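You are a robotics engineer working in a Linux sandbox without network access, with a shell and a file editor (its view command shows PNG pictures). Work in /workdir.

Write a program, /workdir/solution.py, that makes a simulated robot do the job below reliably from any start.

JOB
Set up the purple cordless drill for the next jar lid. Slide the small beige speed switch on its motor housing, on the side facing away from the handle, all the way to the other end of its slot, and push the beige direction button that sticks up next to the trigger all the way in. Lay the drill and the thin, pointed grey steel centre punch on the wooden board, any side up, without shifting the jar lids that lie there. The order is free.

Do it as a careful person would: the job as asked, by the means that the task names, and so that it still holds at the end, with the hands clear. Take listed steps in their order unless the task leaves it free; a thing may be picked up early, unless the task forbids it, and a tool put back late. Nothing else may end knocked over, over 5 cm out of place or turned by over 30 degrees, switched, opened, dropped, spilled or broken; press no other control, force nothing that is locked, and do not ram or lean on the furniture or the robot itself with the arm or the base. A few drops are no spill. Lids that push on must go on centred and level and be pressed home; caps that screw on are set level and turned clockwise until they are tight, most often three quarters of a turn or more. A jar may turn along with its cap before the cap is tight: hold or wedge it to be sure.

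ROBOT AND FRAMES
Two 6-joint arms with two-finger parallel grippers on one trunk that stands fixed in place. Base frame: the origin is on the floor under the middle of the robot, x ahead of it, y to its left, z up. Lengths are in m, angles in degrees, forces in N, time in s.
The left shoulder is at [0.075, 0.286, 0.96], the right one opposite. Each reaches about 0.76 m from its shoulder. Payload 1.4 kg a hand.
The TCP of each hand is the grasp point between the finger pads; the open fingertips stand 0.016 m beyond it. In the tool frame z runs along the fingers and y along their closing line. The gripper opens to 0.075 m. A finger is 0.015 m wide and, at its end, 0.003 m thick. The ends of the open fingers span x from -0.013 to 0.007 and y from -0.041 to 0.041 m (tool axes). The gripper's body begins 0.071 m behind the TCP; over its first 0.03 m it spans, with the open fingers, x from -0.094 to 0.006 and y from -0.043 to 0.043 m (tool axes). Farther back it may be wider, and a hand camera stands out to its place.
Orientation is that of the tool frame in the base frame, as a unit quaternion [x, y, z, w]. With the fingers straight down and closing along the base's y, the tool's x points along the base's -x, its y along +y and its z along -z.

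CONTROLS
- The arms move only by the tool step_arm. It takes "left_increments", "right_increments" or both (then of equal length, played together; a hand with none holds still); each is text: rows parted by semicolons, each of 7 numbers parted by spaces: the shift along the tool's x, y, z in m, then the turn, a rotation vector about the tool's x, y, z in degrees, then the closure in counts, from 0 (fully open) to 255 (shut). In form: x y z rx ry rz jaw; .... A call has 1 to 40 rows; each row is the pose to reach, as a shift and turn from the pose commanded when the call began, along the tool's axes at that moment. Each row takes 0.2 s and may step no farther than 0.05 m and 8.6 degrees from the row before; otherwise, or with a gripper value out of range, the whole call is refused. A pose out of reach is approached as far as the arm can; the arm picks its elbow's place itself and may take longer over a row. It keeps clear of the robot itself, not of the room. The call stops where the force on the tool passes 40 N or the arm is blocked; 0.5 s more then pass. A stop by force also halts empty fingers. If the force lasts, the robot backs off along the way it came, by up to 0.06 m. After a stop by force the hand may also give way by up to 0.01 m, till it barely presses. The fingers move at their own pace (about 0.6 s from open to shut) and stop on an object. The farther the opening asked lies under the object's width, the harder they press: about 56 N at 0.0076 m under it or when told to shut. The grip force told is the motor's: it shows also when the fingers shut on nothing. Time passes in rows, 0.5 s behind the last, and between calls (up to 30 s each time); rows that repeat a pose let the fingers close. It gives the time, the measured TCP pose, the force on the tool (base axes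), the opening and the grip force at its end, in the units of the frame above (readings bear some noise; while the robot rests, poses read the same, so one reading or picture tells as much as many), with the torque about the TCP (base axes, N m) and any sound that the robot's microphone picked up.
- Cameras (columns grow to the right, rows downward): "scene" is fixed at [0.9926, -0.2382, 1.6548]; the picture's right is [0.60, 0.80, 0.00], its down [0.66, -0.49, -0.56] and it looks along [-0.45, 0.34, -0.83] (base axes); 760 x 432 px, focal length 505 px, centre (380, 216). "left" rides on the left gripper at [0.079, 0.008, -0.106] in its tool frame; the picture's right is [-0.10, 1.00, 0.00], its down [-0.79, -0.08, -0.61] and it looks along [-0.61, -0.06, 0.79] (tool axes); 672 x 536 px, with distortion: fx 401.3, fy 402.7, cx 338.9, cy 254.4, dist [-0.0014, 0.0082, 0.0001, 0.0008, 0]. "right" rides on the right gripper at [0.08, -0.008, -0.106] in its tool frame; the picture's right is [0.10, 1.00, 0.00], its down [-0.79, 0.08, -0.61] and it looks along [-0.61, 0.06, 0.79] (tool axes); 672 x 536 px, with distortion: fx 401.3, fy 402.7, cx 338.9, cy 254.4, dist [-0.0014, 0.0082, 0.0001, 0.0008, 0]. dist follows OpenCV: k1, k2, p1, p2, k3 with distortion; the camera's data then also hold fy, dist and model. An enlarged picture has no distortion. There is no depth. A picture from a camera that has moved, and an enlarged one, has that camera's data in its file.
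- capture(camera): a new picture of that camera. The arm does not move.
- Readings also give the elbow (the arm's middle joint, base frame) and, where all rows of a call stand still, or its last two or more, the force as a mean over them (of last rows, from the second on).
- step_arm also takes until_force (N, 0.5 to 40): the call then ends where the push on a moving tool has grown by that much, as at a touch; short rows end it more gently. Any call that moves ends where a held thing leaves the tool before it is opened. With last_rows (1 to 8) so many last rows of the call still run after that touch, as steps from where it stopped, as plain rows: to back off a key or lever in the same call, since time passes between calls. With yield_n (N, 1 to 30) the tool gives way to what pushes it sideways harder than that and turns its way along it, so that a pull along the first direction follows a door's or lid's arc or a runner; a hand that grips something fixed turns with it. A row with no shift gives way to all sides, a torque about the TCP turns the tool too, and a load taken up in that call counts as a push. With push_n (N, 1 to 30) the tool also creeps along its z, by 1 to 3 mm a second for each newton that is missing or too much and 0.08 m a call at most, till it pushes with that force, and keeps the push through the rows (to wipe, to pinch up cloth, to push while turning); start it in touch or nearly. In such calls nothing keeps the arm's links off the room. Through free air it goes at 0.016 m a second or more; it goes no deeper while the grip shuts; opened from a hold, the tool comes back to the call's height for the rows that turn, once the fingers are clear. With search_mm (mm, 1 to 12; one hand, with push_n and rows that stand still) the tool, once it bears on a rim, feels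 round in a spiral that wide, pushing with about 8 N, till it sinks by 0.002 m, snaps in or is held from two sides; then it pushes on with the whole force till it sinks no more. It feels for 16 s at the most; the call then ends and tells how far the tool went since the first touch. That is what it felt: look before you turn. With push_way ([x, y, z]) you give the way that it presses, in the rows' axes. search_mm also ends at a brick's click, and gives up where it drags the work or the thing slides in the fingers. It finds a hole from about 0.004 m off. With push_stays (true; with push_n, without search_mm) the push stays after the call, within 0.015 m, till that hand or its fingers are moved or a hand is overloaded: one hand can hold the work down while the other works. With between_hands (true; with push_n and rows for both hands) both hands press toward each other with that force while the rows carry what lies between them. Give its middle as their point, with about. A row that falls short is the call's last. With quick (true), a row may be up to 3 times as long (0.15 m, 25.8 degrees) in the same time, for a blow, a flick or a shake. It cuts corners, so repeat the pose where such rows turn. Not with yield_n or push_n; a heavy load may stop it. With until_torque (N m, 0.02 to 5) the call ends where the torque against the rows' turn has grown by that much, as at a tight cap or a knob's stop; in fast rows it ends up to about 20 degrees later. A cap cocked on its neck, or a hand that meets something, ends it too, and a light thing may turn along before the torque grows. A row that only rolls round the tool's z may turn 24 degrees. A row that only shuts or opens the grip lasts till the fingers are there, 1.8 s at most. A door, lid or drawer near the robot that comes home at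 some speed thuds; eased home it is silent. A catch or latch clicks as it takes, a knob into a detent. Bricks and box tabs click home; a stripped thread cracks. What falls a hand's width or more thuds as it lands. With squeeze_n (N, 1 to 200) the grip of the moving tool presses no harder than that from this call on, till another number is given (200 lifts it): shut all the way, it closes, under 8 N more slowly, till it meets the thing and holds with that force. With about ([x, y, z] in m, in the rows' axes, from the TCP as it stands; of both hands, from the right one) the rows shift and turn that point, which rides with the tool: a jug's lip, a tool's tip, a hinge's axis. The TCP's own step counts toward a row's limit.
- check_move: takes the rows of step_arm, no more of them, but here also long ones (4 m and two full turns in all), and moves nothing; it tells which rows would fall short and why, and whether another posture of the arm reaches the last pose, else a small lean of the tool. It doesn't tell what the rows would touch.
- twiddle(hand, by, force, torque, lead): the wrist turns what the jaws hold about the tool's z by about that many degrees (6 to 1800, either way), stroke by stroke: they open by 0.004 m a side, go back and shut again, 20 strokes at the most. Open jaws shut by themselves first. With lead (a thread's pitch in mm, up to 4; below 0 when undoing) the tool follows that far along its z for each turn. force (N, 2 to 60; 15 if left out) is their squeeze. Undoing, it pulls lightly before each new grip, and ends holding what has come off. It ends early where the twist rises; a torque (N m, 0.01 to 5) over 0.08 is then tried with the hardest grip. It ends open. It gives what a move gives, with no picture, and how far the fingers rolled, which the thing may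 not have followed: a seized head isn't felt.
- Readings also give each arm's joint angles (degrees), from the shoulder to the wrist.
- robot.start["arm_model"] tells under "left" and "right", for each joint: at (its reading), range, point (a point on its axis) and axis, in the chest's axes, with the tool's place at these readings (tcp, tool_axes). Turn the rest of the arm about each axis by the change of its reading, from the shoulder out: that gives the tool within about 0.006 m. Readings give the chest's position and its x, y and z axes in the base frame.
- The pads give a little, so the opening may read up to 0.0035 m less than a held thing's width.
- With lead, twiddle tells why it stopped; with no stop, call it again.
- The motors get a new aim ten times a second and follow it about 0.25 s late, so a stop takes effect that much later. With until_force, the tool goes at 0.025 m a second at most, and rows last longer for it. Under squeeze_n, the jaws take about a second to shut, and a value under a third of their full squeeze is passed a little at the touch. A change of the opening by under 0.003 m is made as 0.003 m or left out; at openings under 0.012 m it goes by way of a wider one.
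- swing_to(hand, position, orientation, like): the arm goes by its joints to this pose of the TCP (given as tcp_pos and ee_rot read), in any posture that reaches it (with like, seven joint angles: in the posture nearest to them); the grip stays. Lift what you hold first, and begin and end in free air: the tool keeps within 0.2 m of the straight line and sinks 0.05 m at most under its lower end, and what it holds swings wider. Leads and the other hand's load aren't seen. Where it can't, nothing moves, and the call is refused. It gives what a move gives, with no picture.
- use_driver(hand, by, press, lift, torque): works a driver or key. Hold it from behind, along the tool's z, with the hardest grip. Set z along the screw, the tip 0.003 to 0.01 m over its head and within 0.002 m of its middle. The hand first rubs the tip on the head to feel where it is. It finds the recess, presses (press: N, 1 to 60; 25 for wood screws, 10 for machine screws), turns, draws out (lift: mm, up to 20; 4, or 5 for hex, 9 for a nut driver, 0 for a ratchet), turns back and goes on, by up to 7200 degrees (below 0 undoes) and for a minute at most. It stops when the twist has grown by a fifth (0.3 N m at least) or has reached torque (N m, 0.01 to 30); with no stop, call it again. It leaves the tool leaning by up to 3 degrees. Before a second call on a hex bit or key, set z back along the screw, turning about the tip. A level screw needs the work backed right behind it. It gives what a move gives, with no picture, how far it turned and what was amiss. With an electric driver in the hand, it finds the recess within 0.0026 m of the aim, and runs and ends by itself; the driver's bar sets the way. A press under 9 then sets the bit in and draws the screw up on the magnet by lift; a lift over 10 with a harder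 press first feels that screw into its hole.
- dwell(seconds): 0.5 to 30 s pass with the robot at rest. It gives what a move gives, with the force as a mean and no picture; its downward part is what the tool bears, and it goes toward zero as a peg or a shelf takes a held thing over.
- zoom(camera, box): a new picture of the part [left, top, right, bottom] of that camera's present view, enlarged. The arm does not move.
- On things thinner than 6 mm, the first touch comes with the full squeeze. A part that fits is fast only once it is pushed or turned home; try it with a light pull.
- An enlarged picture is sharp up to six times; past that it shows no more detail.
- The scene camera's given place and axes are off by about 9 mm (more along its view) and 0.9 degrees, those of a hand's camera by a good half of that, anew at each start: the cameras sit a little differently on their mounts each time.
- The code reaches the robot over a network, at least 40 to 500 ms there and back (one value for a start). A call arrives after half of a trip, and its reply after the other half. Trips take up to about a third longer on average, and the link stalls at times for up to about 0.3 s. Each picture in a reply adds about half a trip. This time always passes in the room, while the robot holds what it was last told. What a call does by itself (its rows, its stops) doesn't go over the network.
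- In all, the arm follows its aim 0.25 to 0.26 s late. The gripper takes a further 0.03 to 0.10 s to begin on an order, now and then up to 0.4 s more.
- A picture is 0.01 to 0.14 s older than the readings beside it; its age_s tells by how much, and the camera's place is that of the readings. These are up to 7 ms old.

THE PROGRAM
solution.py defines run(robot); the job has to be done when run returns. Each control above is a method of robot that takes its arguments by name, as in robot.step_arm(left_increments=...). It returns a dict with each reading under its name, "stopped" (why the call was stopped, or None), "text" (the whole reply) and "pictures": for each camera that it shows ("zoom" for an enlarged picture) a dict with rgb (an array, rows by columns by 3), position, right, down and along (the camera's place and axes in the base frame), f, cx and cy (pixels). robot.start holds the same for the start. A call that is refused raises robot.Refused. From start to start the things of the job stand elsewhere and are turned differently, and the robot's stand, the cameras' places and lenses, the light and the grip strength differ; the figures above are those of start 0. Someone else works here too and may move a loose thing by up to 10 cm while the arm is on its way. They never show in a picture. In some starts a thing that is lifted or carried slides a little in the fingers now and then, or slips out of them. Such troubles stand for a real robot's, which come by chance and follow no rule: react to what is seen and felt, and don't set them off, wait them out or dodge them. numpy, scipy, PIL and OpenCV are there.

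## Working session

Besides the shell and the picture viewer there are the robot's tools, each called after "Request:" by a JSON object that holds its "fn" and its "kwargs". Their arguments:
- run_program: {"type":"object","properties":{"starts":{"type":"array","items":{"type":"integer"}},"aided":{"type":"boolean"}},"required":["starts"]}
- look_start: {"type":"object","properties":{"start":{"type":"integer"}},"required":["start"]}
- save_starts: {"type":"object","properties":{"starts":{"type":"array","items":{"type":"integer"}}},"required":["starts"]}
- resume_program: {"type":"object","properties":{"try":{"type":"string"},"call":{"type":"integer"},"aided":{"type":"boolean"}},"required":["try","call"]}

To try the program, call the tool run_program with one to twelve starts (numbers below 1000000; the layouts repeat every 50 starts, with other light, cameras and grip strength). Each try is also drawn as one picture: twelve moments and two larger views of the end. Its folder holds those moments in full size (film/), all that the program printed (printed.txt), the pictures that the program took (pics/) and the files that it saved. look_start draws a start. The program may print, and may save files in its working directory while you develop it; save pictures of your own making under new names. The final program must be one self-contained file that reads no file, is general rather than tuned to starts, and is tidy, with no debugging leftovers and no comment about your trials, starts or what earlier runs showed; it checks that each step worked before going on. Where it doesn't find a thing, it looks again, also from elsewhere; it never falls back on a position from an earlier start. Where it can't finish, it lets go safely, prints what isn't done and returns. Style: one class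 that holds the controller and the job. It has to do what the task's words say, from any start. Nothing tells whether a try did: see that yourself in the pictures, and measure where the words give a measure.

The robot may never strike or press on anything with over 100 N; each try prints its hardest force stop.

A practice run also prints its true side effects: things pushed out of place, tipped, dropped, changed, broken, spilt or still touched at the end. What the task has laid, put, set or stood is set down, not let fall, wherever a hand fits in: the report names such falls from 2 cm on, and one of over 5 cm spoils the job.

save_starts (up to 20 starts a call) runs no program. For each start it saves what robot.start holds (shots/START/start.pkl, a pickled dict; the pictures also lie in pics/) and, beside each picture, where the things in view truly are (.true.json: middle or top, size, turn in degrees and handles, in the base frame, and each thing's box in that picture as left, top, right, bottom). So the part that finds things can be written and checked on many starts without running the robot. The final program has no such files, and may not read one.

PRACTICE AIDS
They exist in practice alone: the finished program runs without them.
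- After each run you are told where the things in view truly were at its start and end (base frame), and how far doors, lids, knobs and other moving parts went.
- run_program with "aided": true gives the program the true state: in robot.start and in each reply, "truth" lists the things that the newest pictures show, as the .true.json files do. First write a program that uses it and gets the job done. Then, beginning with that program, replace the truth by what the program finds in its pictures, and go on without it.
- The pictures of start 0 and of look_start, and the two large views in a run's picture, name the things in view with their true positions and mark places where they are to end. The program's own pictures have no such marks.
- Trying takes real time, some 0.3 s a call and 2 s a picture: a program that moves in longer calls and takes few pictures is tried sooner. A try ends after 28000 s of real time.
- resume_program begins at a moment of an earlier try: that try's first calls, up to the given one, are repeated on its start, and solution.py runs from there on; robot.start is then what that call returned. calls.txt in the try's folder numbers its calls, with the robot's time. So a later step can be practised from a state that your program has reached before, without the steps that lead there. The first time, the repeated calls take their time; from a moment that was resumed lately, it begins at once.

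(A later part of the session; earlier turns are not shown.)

View /workdir/view/p2.png

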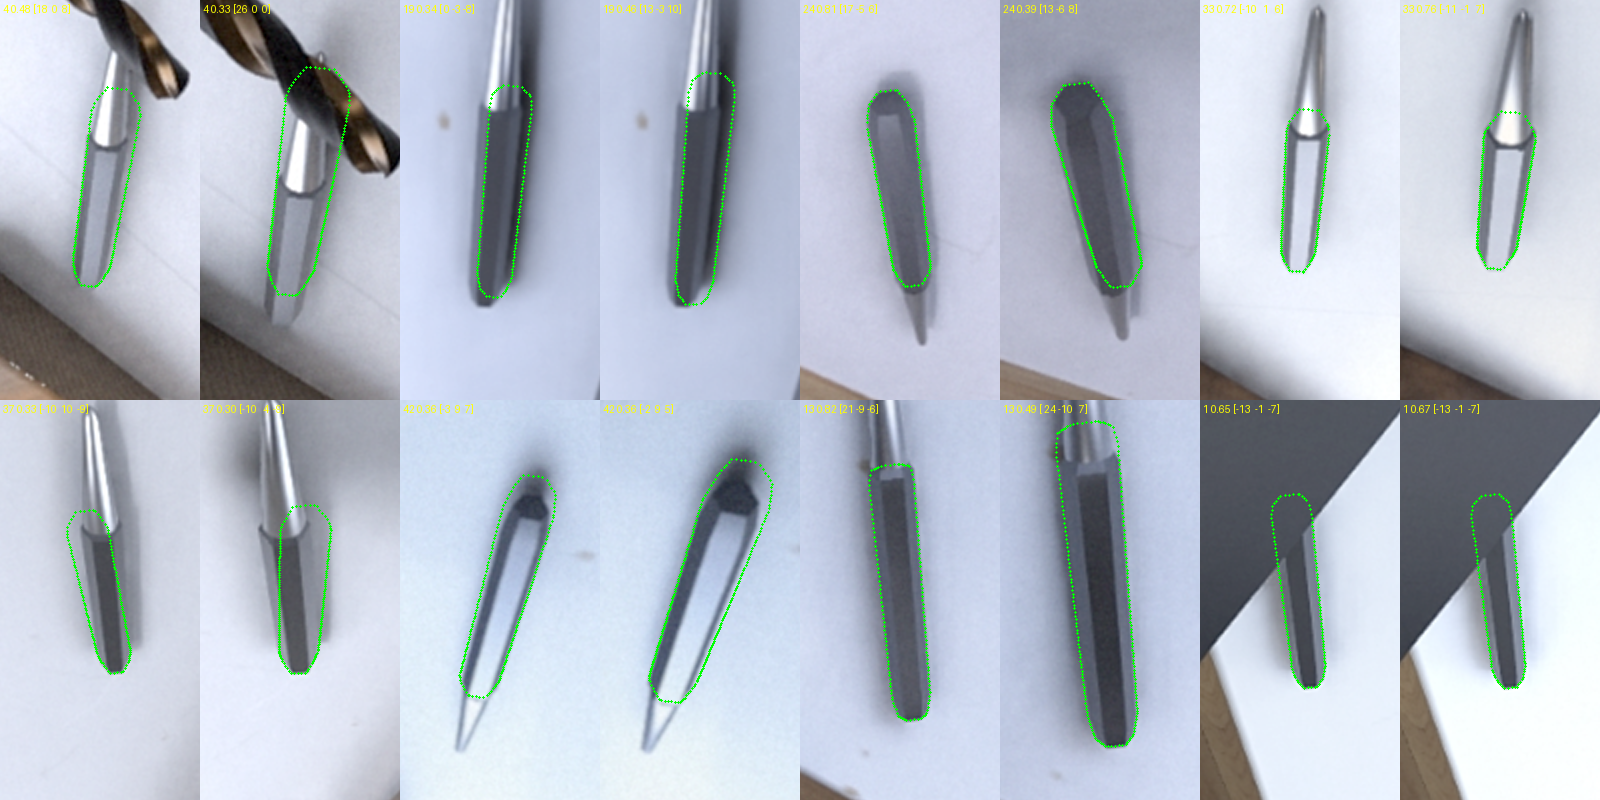

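```bash
cd /workdir/runs/018_start21; grep -v "punch?\|travel\|board q" detail.txt | sed 's/ P=.*sw=/ sw=/; s/ P=.*//' | awk '/t38>10/{f=1} /SURVEY/{f=0} /== (press|slide|carry drill left)/{f=1} f' | cut -c1-120
```

```text
== carry drill right G-102 s0 t38>10 up126 c10 to [380   0 793] -156
  # 146 r at [ 566 -182  869] err [-3 -2  0] [0 0 1] F [-5.3, -0.6, -0.3] w 0.075   
  # 147 r at [ 568 -180  868] err [-1  0 -1] [0 0 0] F [-4.5, -1.5, -0.4] w 0.075   
  # 148 capture right D=([601, -160, 793], 135.0, 90) sw=0.0 bt=0.004 tr=-0.0
  fit drill q 0.54 seen 0.67 moved [11  2  9] [-0.6 -2.5 -0.5] at [ 607 -156  802]
  # 149 r at [ 608 -155  836] err [2 3 2] [-1 -1 -1] F [4.5, -0.1, 0.8] w 0.075   
  # 150 r at [ 608 -157  834] err [3 1 1] [0 0 0] F [0.4, -0.2, 1.1] w 0.075   
  # 151 capture right D=([601, -160, 793], 135.0, 90) sw=0.0 bt=0.004 tr=-0.0
  fit drill q 0.54 seen 0.50 moved [-1 -1  1] [ 0.7 -0.7 -0.2] at [ 603 -156  802]
  # 152 r at [ 622 -149  796] err [-5 -4 -3] [0 1 0] F [-6.5, -1.2, 1.6] w 0.075   
  # 153 r at [ 631 -145  801] err [4 0 2] [ 0 -1  0] F [-7.7, -2.0, 0.7] w 0.075   
  # 154 r at [ 627 -145  795] err [-1  0 -4] [0 0 0] F [-8.5, -1.0, 0.3] w 0.075   
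  # 155 r at [ 627 -145  797] err [-1  0 -2] [0 0 0] F [-1.2, -1.1, -0.2] w 0.075   
  # 156 r at [ 628 -145  797] err [ 2 -1  0] [0 0 0] F [-3.8, -1.9, 0.2] w 0.0415   
  bear 0 2
  # 157 r at [377  27 914] err [ -4   6 -35] [-4  0  0] F [4.7, 5.5, -9.7] w 0.0418   
  # 158 capture scene D=([382, -11, 919], -154.0, 100) sw=0.0 bt=0.004 tr=-0.0
  bear 2 3
  # 159 r at [376  28 793] err [-2  2 -8] [-1 -1  0] F [-3.9, -2.9, -2.9] w 0.042   
  withdraw
  touch_down
  # 160 r at [376  28 793] err [-2  2 -3] [-1 -1  0] F [-2.3, -3.3, -0.8] w 0.042   
  # 161 r at [376  29 793] err [-2  2  2] [-1 -1  0] F [0.0, 0.4, -1.2] w 0.042   
  # 162 r at [376  28 793] err [-2  2  7] [-1 -1  0] F [0.8, 1.3, 0.6] w 0.042   
  # 163 r at [376  28 793] err [-2  2 12] [-1 -1  0] F [2.1, 2.4, 2.8] w 0.042   
  # 164 r at [375  29 793] err [-1  1  4] [0 0 0] F [1.8, 1.0, -0.3] w 0.042   
  # 165 r at [376  30 793] err [-1  2  3] [0 0 0] F [-3.0, -2.7, -1.0] w 0.075   
  # 166 r at [380  12 886] err [-1  1 -5] [-1  1  0] F [3.9, 3.1, -0.8] w 0.075   
  # 167 r at [ 145 -530 1026] err [ 3 -4 -4] [-1  1 -1] F [-0.3, 1.0, -0.9] w 0.075   
  # 168 capture scene D=([381, -11, 793], -154.0, 90) sw=0.0 bt=0.004
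== press_button
  # 211 r at [382 -34 936] err [1 0 2] [0 1 1] F [-5.2, -3.3, -1.8] w 0.075   
  # 212 r at [383 -34 936] err [1 0 0] [ 0 -1  0] F [-3.1, -3.4, -1.2] w 0.0   
  # 213 r at [381 -34 935] err [0 0 0] [ 0 -1  0] F [-4.8, -2.4, -1.5] w 0.0   
  # 214 capture right D=([381, -11, 793], -154.0, 90) sw=0.0 bt=0.004 tr=-0.0
  fit drill q 0.62 seen 0.67 moved [10 13  1] [ 2.5 -1.7 -1. ] at [385   5 794]
  # 215 r at [388 -28 882] err [2 0 3] [0 0 0] F [2.0, 2.0, 2.4] w 0.0   
  # 216 capture right D=([381, -11, 793], -154.0, 90) sw=0.0 bt=0.004 tr=-0.0
  fit drill q 0.60 seen 0.60 moved [1 0 2] [ 0.2 -0.1 -0.2] at [382  -1 794]
  button up True
  # 217 r at [387 -28 854] err [0 0 0] [0 0 0] F [2.9, 1.9, 1.6] w 0.0   
  # 218 capture right D=([381, -11, 793], -154.0, 90) sw=0.0 bt=0.004 tr=-0.0
  fit drill q 0.61 seen 0.56 moved [ 0 -1  1] [ 0.3  0.1 -0. ] at [382  -2 795]
  # 219 r at [386 -28 841] err [-2  1  0] [1 0 0] F [-0.2, -0.9, 1.2] w 0.0   
  # 220 r at [387 -29 839] err [ 0  0 -2] [0 0 0] F [2.0, 2.1, 0.8] w 0.0   
  # 221 r at [387 -30 839] err [ 0 -1 -2] [0 0 0] F [1.0, 1.8, 0.0] w 0.0   
  # 222 r at [387 -30 839] err [-1 -1 -2] [0 0 0] F [1.0, 0.2, -0.3] w 0.0   
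  # 223 r at [387 -30 828] err [15 19 34] [-6  4  0] F [2.7, 2.1, 10.7] w 0.0   
  # 224 r at [384 -31 834] err [-3 -2 -7] [1 0 0] F [0.9, -0.4, -2.0] w 0.0   
  # 225 r at [385 -30 875] err [-2 -1 -6] [1 0 0] F [0.2, 0.5, -2.9] w 0.0   
  # 226 r at [387 -29 881] err [0 0 0] [0 0 0] F [-0.4, 0.3, -2.4] w 0.0   
  # 227 capture right D=([381, -11, 793], -154.0, 90) sw=0.0 bt=-0.004 tr=-0.0
  fit drill q 0.62 seen 0.60 moved [-1  0  0] [-0.2  0.   0.2] at [382  -2 795]
  button up False
  button up False
  withdraw
  # 228 r at [387 -29 985] err [-1  0  4] [0 0 0] F [-4.5, -2.8, -3.1] w 0.0   
  # 229 r at [ 143 -524 1028] err [ 1  1 -2] [-1  0  0] F [-0.4, 3.9, -1.0] w 0.0   
  # 230 r at [ 143 -524 1028] err [0 0 0] [0 0 0] F [-0.1, 2.1, -1.7] w 0.075   
  # 231 capture scene D=([381, -11, 793], -154.0, 90) sw=0.0 bt=-0.004
== slide_switch
  # 286 l at [357  76 876] err [-1  0  3] [0 0 0] F [3.3, -0.7, 1.8] w 0.0745   
  # 287 l at [357  76 873] err [-1  0 -1] [0 0 0] F [-3.3, 1.6, -0.1] w 0.0745   
  # 288 capture left D=([381, -11, 793], -154.0, 90) sw=0.0 bt=-0.004 tr=-0.0
  fit drill q 0.58 seen 0.72 moved [ 10 -20  11] [-1.6 -3.4 -0.1] at [385 -27 804]
  # 289 l at [366  29 834] err [-5  1 -1] [1 0 0] F [-3.5, 3.6, 1.2] w 0.0745   
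  # 290 l at [371  28 835] err [0 0 0] [0 0 0] F [-2.2, 3.0, 0.8] w 0.0745   
  # 291 capture left D=([381, -11, 793], -154.0, 90) sw=0.0 bt=-0.004 tr=-0.0
  fit drill q 0.58 seen 0.54 moved [-2 -2  3] [-0.5  0.1  0.3] at [379 -27 802]
  # 292 l at [376   1 801] err [0 0 0] [0 0 0] F [-3.2, 3.6, 1.3] w 0.0745   
  # 293 l at [376  -1 802] err [ 1 -2  1] [0 0 0] F [-1.9, 3.1, 1.1] w 0.0408   
  # 294 l at [371   1 797] err [ 57 -63  59] [ -6 -17   6] F [1.1, -0.8, 17.1] w 0.0408   
  # 295 r at [ 419 -174  872] err [ 0 -1  4] [0 0 0] F [-8.5, -0.4, -1.0] w 0.075   
  # 296 r at [ 419 -174  872] err [0 0 0] [0 0 0] F [-1.6, -1.1, -0.2] w 0.0   
  # 297 r at [ 419 -173  870] err [0 0 2] [0 0 0] F [-1.3, 0.0, 1.8] w 0.0   
  # 298 capture right D=([381, -11, 793], -154.0, 90) sw=0.0 tr=-0.0
  fit drill q 0.62 seen 0.71 moved [14  6  1] [ 0.7 -4.4 -2.1] at [390  -2 794]
  # 299 r at [ 407 -137  821] err [-1  0 -6] [-1  0  1] F [4.8, -0.8, -1.2] w 0.0   
  # 300 r at [ 407 -137  827] err [ 0  0 -1] [0 0 0] F [7.3, -0.3, -1.8] w 0.0   
  # 301 capture right D=([381, -11, 793], -154.0, 90) sw=0.0 tr=-0.0
  fit drill q 0.56 seen 0.72 moved [-1  1  2] [-0.3 -0.3  0.3] at [383  -2 797]
  switch -0.25
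  # 302 r at [ 400 -119  814] err [0 1 3] [0 0 0] F [3.9, -0.4, 0.1] w 0.0   
  # 303 r at [ 400 -119  812] err [0 1 2] [0 0 0] F [2.9, -0.3, 1.0] w 0.0   
  # 304 capture right D=([381, -11, 793], -154.0, 90) sw=0.0 tr=-0.0
  fit drill q 0.57 seen 0.72 moved [0 0 0] [0.8 0.3 0.1] at [383  -2 798]
  # 305 r at [ 400 -113  799] err [ 4 -1  4] [ 1  1 -1] F [0.8, -1.4, 2.3] w 0.0   
  # 306 r at [ 394 -114  792] err [-2 -2 -3] [-1  0  0] F [-4.1, -0.7, 1.0] w 0.0   
  # 307 r at [ 394 -113  794] err [-2  0 -1] [0 0 0] F [-2.8, -1.6, 0.6] w 0.0   
  # 308 r at [ 396 -112  794] err [ 0  0 -1] [0 0 0] F [-1.7, -0.9, -2.1] w 0.0   
  # 309 r at [ 413 -104  798] err [-70 -41 -33] [-13   2  15] F [-13.0, -8.5, 4.2] w 0.0   
  # 309 l at [369  -2 797] err [ 78 -52  59] [-12 -16   1] F [2.1, 1.9, 17.2] w 0.0408   
  # 310 r at [ 397 -112  792] err [ 1  1 -3] [0 0 0] F [4.8, 0.9, -1.0] w 0.0   
  # 310 l at [372   1 797] err [ 58 -63  58] [ -6 -17   6] F [0.7, 0.0, 18.7] w 0.0408   
  # 311 r at [ 403 -135  823] err [-4  1 -7] [-1 -1  1] F [-1.9, -0.8, -3.4] w 0.0   
  # 312 r at [ 407 -136  830] err [0 0 0] [0 0 0] F [-0.4, 1.3, -1.4] w 0.0   
  # 313 capture right D=([381, -10, 793], -154.0, 90) sw=0.009 tr=-0.0
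  fit drill q 0.60 seen 0.69 moved [ 1 -2 -1] [-0.8 -0.3 -0.2] at [384  -4 796]
  switch 8.75
  switch 8.75
  # 314 l at [376  -1 802] err [ 1 -2  0] [0 0 0] F [-2.1, 2.9, 2.4] w 0.0405   
  withdraw
  # 315 r at [ 434 -194  912] err [0 3 7] [ 1  0 -1] F [-4.6, 1.7, -2.9] w 0.0   
  touch_down
  # 316 l at [377   0 801] err [ 1 -2  5] [0 0 0] F [-4.8, 4.2, 6.1] w 0.0405   
  # 317 l at [376  -1 801] err [ 1 -2  9] [0 0 0] F [-3.5, 3.9, 8.0] w 0.0405   
  # 318 l at [376   0 801] err [0 0 4] [0 0 0] F [-5.5, 5.4, 4.2] w 0.0408   
  # 319 l at [377  -2 798] err [ 1 -1  0] [0 0 0] F [-3.2, 2.2, 0.8] w 0.0747   
  # 320 l at [367  50 877] err [ 3 -4 -3] [-1  0  0] F [3.4, -2.7, -0.8] w 0.0747   
  # 321 r at [ 147 -528 1031] err [ 5 -2  1] [ 0  0 -1] F [0.2, -1.9, 0.6] w 0.0   
  # 322 r at [ 147 -528 1031] err [0 0 1] [0 0 0] F [0.0, -0.1, -1.9] w 0.075   
  # 323 l at [ 145  529 1026] err [ 3  3 -4] [0 1 1] F [2.2, 2.5, 0.9] w 0.0747   
  # 324 capture scene D=([381, -10, 793], -154.0, 90) sw=0.009
== carry drill left G78 s0 t35>35 up66 c5 to [602 158 826] -55
  # 337 l at [366  83 876] err [7 7 3] [-1  0 -1] F [-0.6, 0.7, 2.5] w 0.0747   
  # 338 l at [359  78 873] err [ 0  1 -1] [0 0 0] F [0.4, 0.1, 3.2] w 0.0747   
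  # 339 capture left D=([381, -10, 793], -154.0, 90) sw=0.009 tr=-0.0
  fit drill q 0.58 seen 0.75 moved [  9 -20  10] [-1.5 -3.3 -0.2] at [386 -28 803]
  # 340 l at [367  28 833] err [-5  1 -2] [1 0 0] F [-4.5, 3.8, 1.1] w 0.0747   
  # 341 l at [373  27 835] err [ 1 -1  0] [0 0 0] F [-3.7, 3.7, 0.0] w 0.0747   
  # 342 capture left D=([381, -10, 793], -154.0, 90) sw=0.009 tr=-0.0
  fit drill q 0.54 seen 0.55 moved [-2 -2  3] [-0.5  0.1  0.3] at [379 -27 802]
  # 343 l at [376   2 800] err [0 1 0] [0 0 0] F [-2.9, 2.7, 1.1] w 0.0747   
  # 344 l at [376   2 800] err [0 0 0] [0 0 0] F [-0.8, 1.8, 1.7] w 0.0408   
  bear 0 2
  # 346 l at [579 147 895] err [-35   2 -66] [-4 11  6] F [-1.8, 1.1, -10.9] w 0.0403   
  # 347 capture scene D=([602, 158, 869], -62.0, 70) sw=0.009 tr=-0.0
  bear 2 3
  # 348 l at [578 142 844] err [ 3 -8 12] [ 1  0 -1] F [-6.8, 1.9, 1.8] w 0.0403   
  withdraw
  touch_down
  # 349 l at [578 142 844] err [ 3 -8 16] [ 1  0 -1] F [-4.1, 0.4, 4.3] w 0.0403   
  # 350 l at [578 142 844] err [ 3 -8 21] [ 1  0 -1] F [-4.1, 0.8, 6.1] w 0.0403   
  # 351 l at [577 140 845] err [-1 -2  4] [0 0 0] F [-8.8, 4.3, 1.0] w 0.0403   
  # 352 l at [579 140 845] err [ 1 -2  5] [ 1  0 -1] F [0.1, -0.1, 2.4] w 0.075   
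  # 353 l at [527 119 920] err [ 3 -1 -6] [0 0 0] F [5.7, -1.8, 0.8] w 0.075   
  # 354 l at [ 136  524 1032] err [-6 -1  2] [0 0 0] F [2.9, 2.5, 0.3] w 0.075   
  # 355 capture scene D=([597, 163, 826], -57.0, 90) sw=0.009
```

```bash
cd /workdir; ls dev dev/src; wc -l dev/src/*
```

```text
dev:
all18.sh
base.py
build.sh
cams.pkl
e1.py
e10.py
e11.py
e2.py
e3.py
e4.py
e5.py
e6.py
e7.py
e8.py
e9.py
fpar.json
kin.py
lab.py
lib.py
mk.sh
model.py
mont.py
par.json
src
t1.py
t10.py
t11.py
t12.py
t13.py
t14.py
t15.py
t16.py
t17.py
t18.py
t19.py
t2.py
t20.py
t21.py
t22.py
t23.py
t24.py
t3.py
t4.py
t5.py
t6.py
t7.py
t8.py
t9.py
tab.py
tab2.py
vis.py
vw.py
z_debug.py

dev/src:
a_geometry.py
b_arm.py
c_vision.py
d_things.py
e_find.py
f_plan.py
g_job.py
  103 dev/src/a_geometry.py
   89 dev/src/b_arm.py
  219 dev/src/c_vision.py
   58 dev/src/d_things.py
  243 dev/src/e_find.py
  490 dev/src/f_plan.py
  391 dev/src/g_job.py
 1593 total
```

```bash
cd /workdir/dev/src; cat g_job*
```

```text
# ------------------------------------------------------------------------------------------- the job

FREE, LOADED, GENTLE = 0.035, 0.018, 0.008  # the length of a row
NEAR, CLOSE = 0.045, 0.018  # how far back along its fingers a hand takes its closer looks
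HOLD_FORCE = 20
PRESS_FORCES = (12, 18, 24, 30)
SLIDE_FORCES = (12, 17, 22, 27, 32)
MOST_STEPS = 18


def stepped(ways, stride):
    """Rows no longer than stride through the same number of poses for each hand."""
    rows = []
    for starts, ends in zip(ways.swapaxes(0, 1), ways.swapaxes(0, 1)[1:]):
        longest = max(length(spot(ends - starts)).max(), 0.28 * length(spin_of(inverse(starts) @ ends)).max())
        shares = np.linspace(0, 1, int(longest / stride) + 2)[1:]
        rows.append([between(start, end, shares) for start, end in zip(starts, ends)])
    return np.concatenate(rows, 1)


class DrillJob:
    """Controls the robot and does the job: look, plan, do one step, and look again."""

    def __init__(self, robot):
        self.robot = robot
        self.readings = robot.start
        self.skew = {hand: identity() for hand in HANDS}  # how each wrist is truly turned against its reading
        self.command = {hand: self.tool(hand) for hand in HANDS}
        self.opening = {hand: FULL_OPENING for hand in HANDS}
        self.mount = {}  # how far each hand's camera sits from its given place, in the tool frame
        self.scene_correction = None
        self.scene = SimpleNamespace(board=None, lids=[], poses={}, failures={hand: [] for hand in HANDS},
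                                     obstacles=fixed_obstacles())
        self.at_work = {}  # the thing that each hand is near
        self.button_in = False
        self.switch_way = -1  # along the drill's x
        self.switch_seen = self.switch_over = False

    # ---- moving

    def tool(self, hand):
        read = make_pose(self.readings[hand + "_tcp_pos"], Rotation.from_quat(self.readings[hand + "_ee_rot"]))
        return read @ self.skew[hand]

    def arm(self, hand):
        return arm_balls(hand, self.tool(hand) @ inverse(self.skew[hand]), self.opening[hand])

    def move(self, ways, stride):
        """Command one hand or both through poses."""
        rows = stepped(np.array([[self.command[hand], *way] for hand, way in ways.items()]), stride)
        for first in range(0, rows.shape[1], 40):
            increments = {}
            for hand, poses in zip(ways, rows[:, first:first + 40]):
                steps = self.skew[hand] @ inverse(self.command[hand]) @ poses @ inverse(self.skew[hand])
                closure = round(255 * (1 - self.opening[hand] / FULL_OPENING))
                increments[hand + "_increments"] = "; ".join(
                    " ".join(f"{value:.5f}" for value in row) + f" {closure}"
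                    for row in np.c_[spot(steps), np.degrees(spin_of(steps))])
                self.command[hand] = poses[-1]
            self.readings = self.robot.step_arm(**increments)
            if self.readings["stopped"]:
                self.command.update({hand: self.tool(hand) for hand in ways})
                raise RuntimeError(f"a move was stopped: {self.readings['stopped']}")

    def set_opening(self, hand, opening):
        if opening != self.opening[hand]:
            self.opening[hand] = opening
            self.move({hand: [self.command[hand]]}, FREE)

    def reach(self, hand, goal, stride, tolerance):
        """Bring a free hand to a pose. The soft arm stops short, so what is left is commanded again."""
        for _ in range(4):
            self.move({hand: [goal]}, stride)
            self.command[hand] = self.tool(hand)
            missing = length(spot(goal - self.command[hand]))
            if missing < tolerance or missing > 0.025:
                break
        if missing > tolerance + 0.006:
            raise RuntimeError(f"the {hand} hand stays {1000 * missing:.0f} mm off its aim")

    def travel(self, hand, goal):
        if length(goal - self.tool(hand)).max() > 0.2 or length(spot(goal - self.tool(hand))) > 0.03:
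            self.move({hand: plan_travel(self.scene, hand, self.tool(hand), goal, self.opening[hand],
                                         self.arm(OTHER[hand]))}, FREE)
            self.command[hand] = self.tool(hand)

    def touch_down(self, hand):
        """Lower a hand till it, or what it holds, rests on what is under it, and leave it barely pressing."""
        stalled = 0
        for _ in range(14):
            height = self.tool(hand)[2, 3]
            self.move({hand: [shift(z=-0.005) @ self.command[hand]]}, GENTLE)
            stalled = stalled + 1 if height - self.tool(hand)[2, 3] < 0.002 else 0
            if stalled >= 2 and self.tool(hand)[2, 3] - self.command[hand][2, 3] > 0.008:
                self.move({hand: [shift(z=-0.003) @ self.tool(hand)]}, GENTLE)
                return
        raise RuntimeError(f"the {hand} hand finds nothing to rest on")

    # ---- looking

    def view_of(self, camera, picture):
        """A picture with its camera set right and the robot marked as hidden."""
        if camera == "scene":
            view = make_view(picture, identity() if self.scene_correction is None else self.scene_correction)
        else:
            tool = self.tool(camera)
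            read = tool @ inverse(self.skew[camera])
            view = make_view(picture, tool @ shift(*-self.mount.get(camera, np.zeros(3))) @ inverse(read))
            hide_parts(view, gripper_parts(self.readings[camera + "_width"]), tool, 6 if camera in self.mount else 30)
        for hand in HANDS:
            if hand != camera:
                hide_balls(view, self.arm(hand))
        if camera == "scene" and self.scene_correction is not None:
            hide_parts(view, [PLATFORM, MAST], identity(), 3)
        return view

    def capture(self, camera):
        return self.view_of(camera, self.robot.capture(camera=camera)["pictures"][camera])

    def close_up(self, camera, view, point):
        """A sharp view of what lies round a point."""
        if camera != "scene":
            return view
        size = np.array(view.hidden.shape[::-1])
        half = np.array([0.11, 0.08]) / pixel_size(view, point)
        middle = np.clip(project(view, point), half, size - half)
        box = np.r_[middle - half, middle + half].astype(int).tolist()
        return self.view_of(camera, self.robot.zoom(camera=camera, box=box)["pictures"]["zoom"])

    def park(self, choice):
        eye = np.array(self.robot.start["pictures"]["scene"]["position"])
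        for hand in sorted(HANDS, key=lambda hand: -OUTWARD[hand] * self.tool(hand)[1, 3]):
            poses = parking_poses(hand, eye)
            elsewhere = poses[length(spot(poses - poses[0])) > 0.15]
            self.skew[hand] = identity()
            self.command[hand] = self.tool(hand)
            self.travel(hand, (poses, elsewhere)[choice][0])
            self.set_opening(hand, FULL_OPENING)

    def viewpoints(self):
        """Ever more views of the table: from the fixed camera with the arms out of its way, then from the hands."""
        for choice in (0, 1):
            self.park(choice)
            if self.scene_correction is None:
                self.scene_correction = camera_correction(self.capture("scene"))
            yield "scene", self.capture("scene")
        for hand in HANDS:
            for heading, radius in ((-40, 0.3), (-10, 0.3), (20, 0.3), (-45, 0.45), (-15, 0.45), (15, 0.45)):
                place = shift(*arm_base(hand)[:2], 1.0) @ turn(Z, OUTWARD[hand] * heading) @ shift(x=radius)
                self.travel(hand, place @ pointing(0, 100 * (radius - 0.45)))
                yield hand, self.capture(hand)
            self.park(0)

    def find_punch(self, camera, view, board):
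        guesses = punch_guesses(view, board)[:12]
        if "punch" in self.scene.poses:
            guesses.sort(key=lambda guess: length(spot(guess - self.scene.poses["punch"])) > 0.06)
        best = SimpleNamespace(pose=None, quality=0.4)
        for guess in guesses:
            found = fit_punch(self.close_up(camera, view, spot(guess)), guess, 0.02)
            if found.seen > 0.5 and found.quality > best.quality:
                centre = resting_place(view, board, spot(found.pose), PUNCH_HALF_HEIGHT)
                best = SimpleNamespace(pose=flat(*centre, yaw_of(found.pose)), quality=found.quality)
            if best.quality >= 0.5:
                break
        return best.pose

    def survey(self):
        """Find the board, the lids, the drill and the punch, and where the table is free."""
        board = drill = punch = None
        views = []
        for camera, view in self.viewpoints():
            views.append(view)
            board = find_board(view) if board is None else board
            drill = find_drill(view, board) if drill is None else drill
            if drill is not None:
                hide_parts(view, DRILL, drill, 2)
            if board is not None:
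                punch = self.find_punch(camera, view, board) if punch is None else punch
            missing = [name for name, pose in (("board", board), ("drill", drill), ("punch", punch)) if pose is None]
            if not missing:
                self.park(0)
                self.scene = make_scene(self.scene, views, board, drill, punch)
                return
        raise RuntimeError("can't find the " + " and the ".join(missing))

    def calibrate(self, hand):
        """Find out how a hand's camera sits, from where it sees its own fingertips."""
        if hand in self.mount:
            return
        for pose in poses_before_bare_table(self.scene, hand):
            self.travel(hand, pose)
            tool = self.tool(hand)
            found = fit_fingertips(make_view(self.robot.capture(camera=hand)["pictures"][hand], identity()), tool)
            if found.quality > 0.75:
                self.mount[hand] = spot(inverse(tool) @ found.pose)
                return
        raise RuntimeError(f"can't make out the {hand} fingertips")

    def look_from(self, hand, thing, guess, tool, back):
        """Look at a thing from so far back along the fingers from a tool pose in its frame.

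        That the thing lies level tells how the wrist is skewed.
        """
        self.reach(hand, guess @ tool @ shift(z=-back), LOADED, 0.001 + back / 15)
        view = self.capture(hand)
        found = thing.fit(view, guess, 0.036 if back == STANDOFF else 0.012)
        if found.quality < 0.4 or found.seen < 0.25:
            raise RuntimeError(f"the {thing.name} isn't where it was seen")
        now = self.tool(hand)
        righting = make_pose(spot(now), Rotation.from_rotvec(np.cross(found.pose[:3, 2], UP))) @ shift(*-spot(now))
        self.skew[hand] = self.skew[hand] @ inverse(now) @ righting @ now
        self.command[hand] = self.tool(hand)
        return SimpleNamespace(pose=righting @ found.pose, view=view, pose_in_view=found.pose)

    def approach(self, hand, thing, tool, opening):
        """Bring a hand near a tool pose in a thing's frame, guided by its camera; returns the last look."""
        self.calibrate(hand)
        pose = self.scene.poses[thing.name]
        self.at_work[hand] = thing
        self.travel(hand, pose @ tool @ shift(z=-STANDOFF))
        self.set_opening(hand, opening)
        pose = self.look_from(hand, thing, pose, tool, STANDOFF).pose
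        return self.look_from(hand, thing, pose, tool, NEAR)

    def board_has_moved(self, carry):
        view = self.capture("scene")
        for pose in hanging_poses(carry.thing, carry.grip, self.tool(carry.hand)):
            hide_parts(view, carry.thing.parts, pose, 6)
        found = fit_board(view, self.scene.board)
        corners = [on_level(view.eye, apply(pose, BOARD[0].corners), BOARD_TOP) for pose in (found.pose, self.scene.board)]
        return found.seen > 0.25 and (found.quality < 0.4 or length(corners[0] - corners[1]).max() > 0.02)

    # ---- handling

    def holds(self, hand, thing):
        return self.opening[hand] == 0 and thing.held_width[0] < self.readings[hand + "_width"] < thing.held_width[1]

    def take(self, hand, thing, tool):
        """Grip a thing with this tool pose in its frame; returns the thing's pose."""
        pose = self.approach(hand, thing, tool, thing.opening).pose
        self.reach(hand, shift(z=thing.check_lift) @ pose @ tool, GENTLE, 0.002)
        if thing.check_lift:
            self.touch_down(hand)
        self.set_opening(hand, 0.0)
        if not self.holds(hand, thing):
            raise RuntimeError(f"the fingers missed the {thing.name}")
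        return pose

    def withdraw(self):
        """Set down what the hands hold, and draw them back along their fingers."""
        while self.at_work:
            hand, thing = self.at_work.popitem()
            if self.holds(hand, thing):
                with suppress(RuntimeError):
                    self.touch_down(hand)
                self.set_opening(hand, thing.opening)
            with suppress(RuntimeError):
                self.move({hand: [self.tool(hand) @ shift(z=-STANDOFF)]}, LOADED)

    def bear(self, carry, start, end):
        """Lead a gripped thing between two places on its route, counted in legs, with the arm braced against its weight."""
        places = np.linspace(start, end, int(6 * abs(end - start)) + 2)[1:]
        stances = np.array([np.interp(places, np.arange(4), values) for values in carry.route.T]).T
        tools = tool_of(carry.grip, stances)
        loads = carry.load * np.clip(3 * np.minimum(places, 3 - places), 0, 1)
        centres = apply(hanging_poses(carry.thing, carry.grip, tools)[:, 0], carry.thing.mass_centre)
        self.move({carry.hand: bent(carry.hand, tools, np.outer(loads, UP), centres)}, LOADED)
        if not self.holds(carry.hand, carry.thing):
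            raise RuntimeError(f"the {carry.thing.name} slipped out of the fingers")

    def carry(self, carry):
        """Take a thing and bring it down on its goal; if anything gets in the way, back to where it was."""
        hand, thing, grip, route = carry.hand, carry.thing, carry.grip, carry.route
        tool = tool_on(grip, route[0, 4])
        pose = self.take(hand, thing, tool)
        error = stance_of(grip, pose, route[0, 4]) - route[0]
        error[2:4] = (apply(self.tool(hand), grip.pinch)[2] - route[0, 2], (error[3] + 180) % 360 - 180)
        route[:2] += error
        route[3, 2] += 0.008
        try:
            self.bear(carry, 0, 2)
            if carry.load and self.board_has_moved(carry):
                raise RuntimeError("the board has been moved")
            self.bear(carry, 2, 3)
        except RuntimeError:
            if self.holds(hand, thing):
                places = np.linspace(0, 3, 31)
                pinches = np.array([np.interp(places, np.arange(4), values) for values in route.T[:3]]).T
                self.bear(carry, places[length(pinches - spot(self.tool(hand))).argmin()], 0)
            raise
        self.scene.poses[thing.name] = carry.goal

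    def press_button(self):
        """Push the direction button with shut fingers, ever harder till it is seen to be in."""
        plan = plan_press(self.scene, self.scene.poses["drill"])
        hand, tool = plan.hand, plan.tool
        seen = self.approach(hand, DRILL_THING, tool, 0.0)
        for force in PRESS_FORCES:
            if not button_sticks_up(seen.view, seen.pose_in_view):
                break
            drill = self.look_from(hand, DRILL_THING, seen.pose, tool, CLOSE).pose
            above, pushed = drill @ tool @ shift(z=-0.005), shift(z=-BUTTON_TRAVEL / 1000) @ drill @ tool
            self.reach(hand, above, GENTLE, 0.001)
            self.move({hand: [pushed, bent(hand, pushed, -force * UP, apply(pushed, FINGERTIP))]}, GENTLE)
            self.move({hand: [pushed, above]}, GENTLE)
            seen = self.look_from(hand, DRILL_THING, drill, tool, NEAR)
        if button_sticks_up(seen.view, seen.pose_in_view):
            raise RuntimeError("the direction button didn't go in")
        self.button_in = True

    def switch_is_there(self, seen):
        """Whether the speed switch is at the other end of its slot from where it was first seen."""
        position = switch_position(seen.view, seen.pose_in_view)
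        if not self.switch_seen:
            self.switch_seen, self.switch_way = True, -1 if position < SWITCH_TRAVEL / 2 else 1
        return (SWITCH_TRAVEL - position if self.switch_way < 0 else position) < 2.5

    def slide_switch(self):
        """One hand holds the drill down by its handle; the other pushes the switch, ever harder till it is seen to be over."""
        way = self.switch_way
        plan = plan_slide(self.scene, self.scene.poses["drill"], way)
        hand, holder, tool = plan.hand, OTHER[plan.hand], plan.tool
        self.calibrate(hand)
        self.take(holder, DRILL_THING, tool_on(FROM_BATTERY, plan.hold_tilt))
        gripping = self.command[holder]
        holding = bent(holder, gripping, -HOLD_FORCE * UP)
        self.move({holder: [holding]}, GENTLE)
        seen = self.approach(hand, DRILL_THING, tool, 0.0)
        for force in SLIDE_FORCES:
            if self.switch_is_there(seen) or self.switch_way != way:
                break
            drill = self.look_from(hand, DRILL_THING, seen.pose, tool, CLOSE).pose
            beside, start, end = drill @ shift([0, 0, 0.016 * way], [0.003, 0, 0]) @ tool
            point, lean = apply(drill, (0.014, 0.09, 0)), -(1 + force / 6) * drill[:3, 1]
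            push = way * force * drill[:3, 0] + lean
            self.reach(hand, beside, GENTLE, 0.001)
            self.move({hand: [bent(hand, start, lean / 2, point), bent(hand, end, push, point)],
                       holder: [holding, bent(holder, holding, -0.5 * push, point)]}, GENTLE)
            self.move({hand: [end, beside], holder: [holding, holding]}, GENTLE)
            seen = self.look_from(hand, DRILL_THING, drill, tool, NEAR)
        self.switch_over = self.switch_is_there(seen)
        self.move({holder: [gripping]}, GENTLE)
        if not self.switch_over and self.switch_way == way:
            raise RuntimeError("the speed switch didn't go over")

    # ---- deciding

    def left_to_do(self):
        placed = {thing.name: thing.name in self.scene.poses and np.isfinite(goal_risk(self.scene, thing, self.scene.poses[thing.name]))
                  for thing in (DRILL_THING, PUNCH_THING)}
        steps = {"slide the speed switch": self.switch_over, "push the direction button": self.button_in,
                 "lay the drill on the board": placed["drill"], "lay the punch on the board": placed["punch"]}
        return [step for step, done in steps.items() if not done]

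    def do_next_step(self):
        """Do what comes next in the scene as it is now; returns False if nothing is left."""
        scene, work = self.scene, (not self.button_in, 0 if self.switch_over else self.switch_way)
        if goal_risk(scene, PUNCH_THING, scene.poses["punch"]) > 8:
            self.carry(plan_punch(scene, plan_drill(without(scene, PUNCH_THING), *work)))
            return True
        plan = plan_drill(scene, *work)
        if plan.first:
            self.carry(plan.first)
        elif not self.button_in:
            self.press_button()
        elif not self.switch_over:
            self.slide_switch()
        elif plan.last:
            self.carry(plan.last)
        else:
            return False
        return True

    def run(self):
        for _ in range(MOST_STEPS):
            try:
                self.survey()
                if not self.do_next_step():
                    break
            except (RuntimeError, self.robot.Refused) as trouble:
                print(f"Trouble: {trouble}.")
                for hand in self.at_work:
                    self.scene.failures[hand].append(self.tool(hand))
            self.withdraw()
        undone = self.left_to_do()
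        print("Not done: " + ", ".join(undone) + "." if undone else "The job is done.")


def run(robot):
    DrillJob(robot).run()
```

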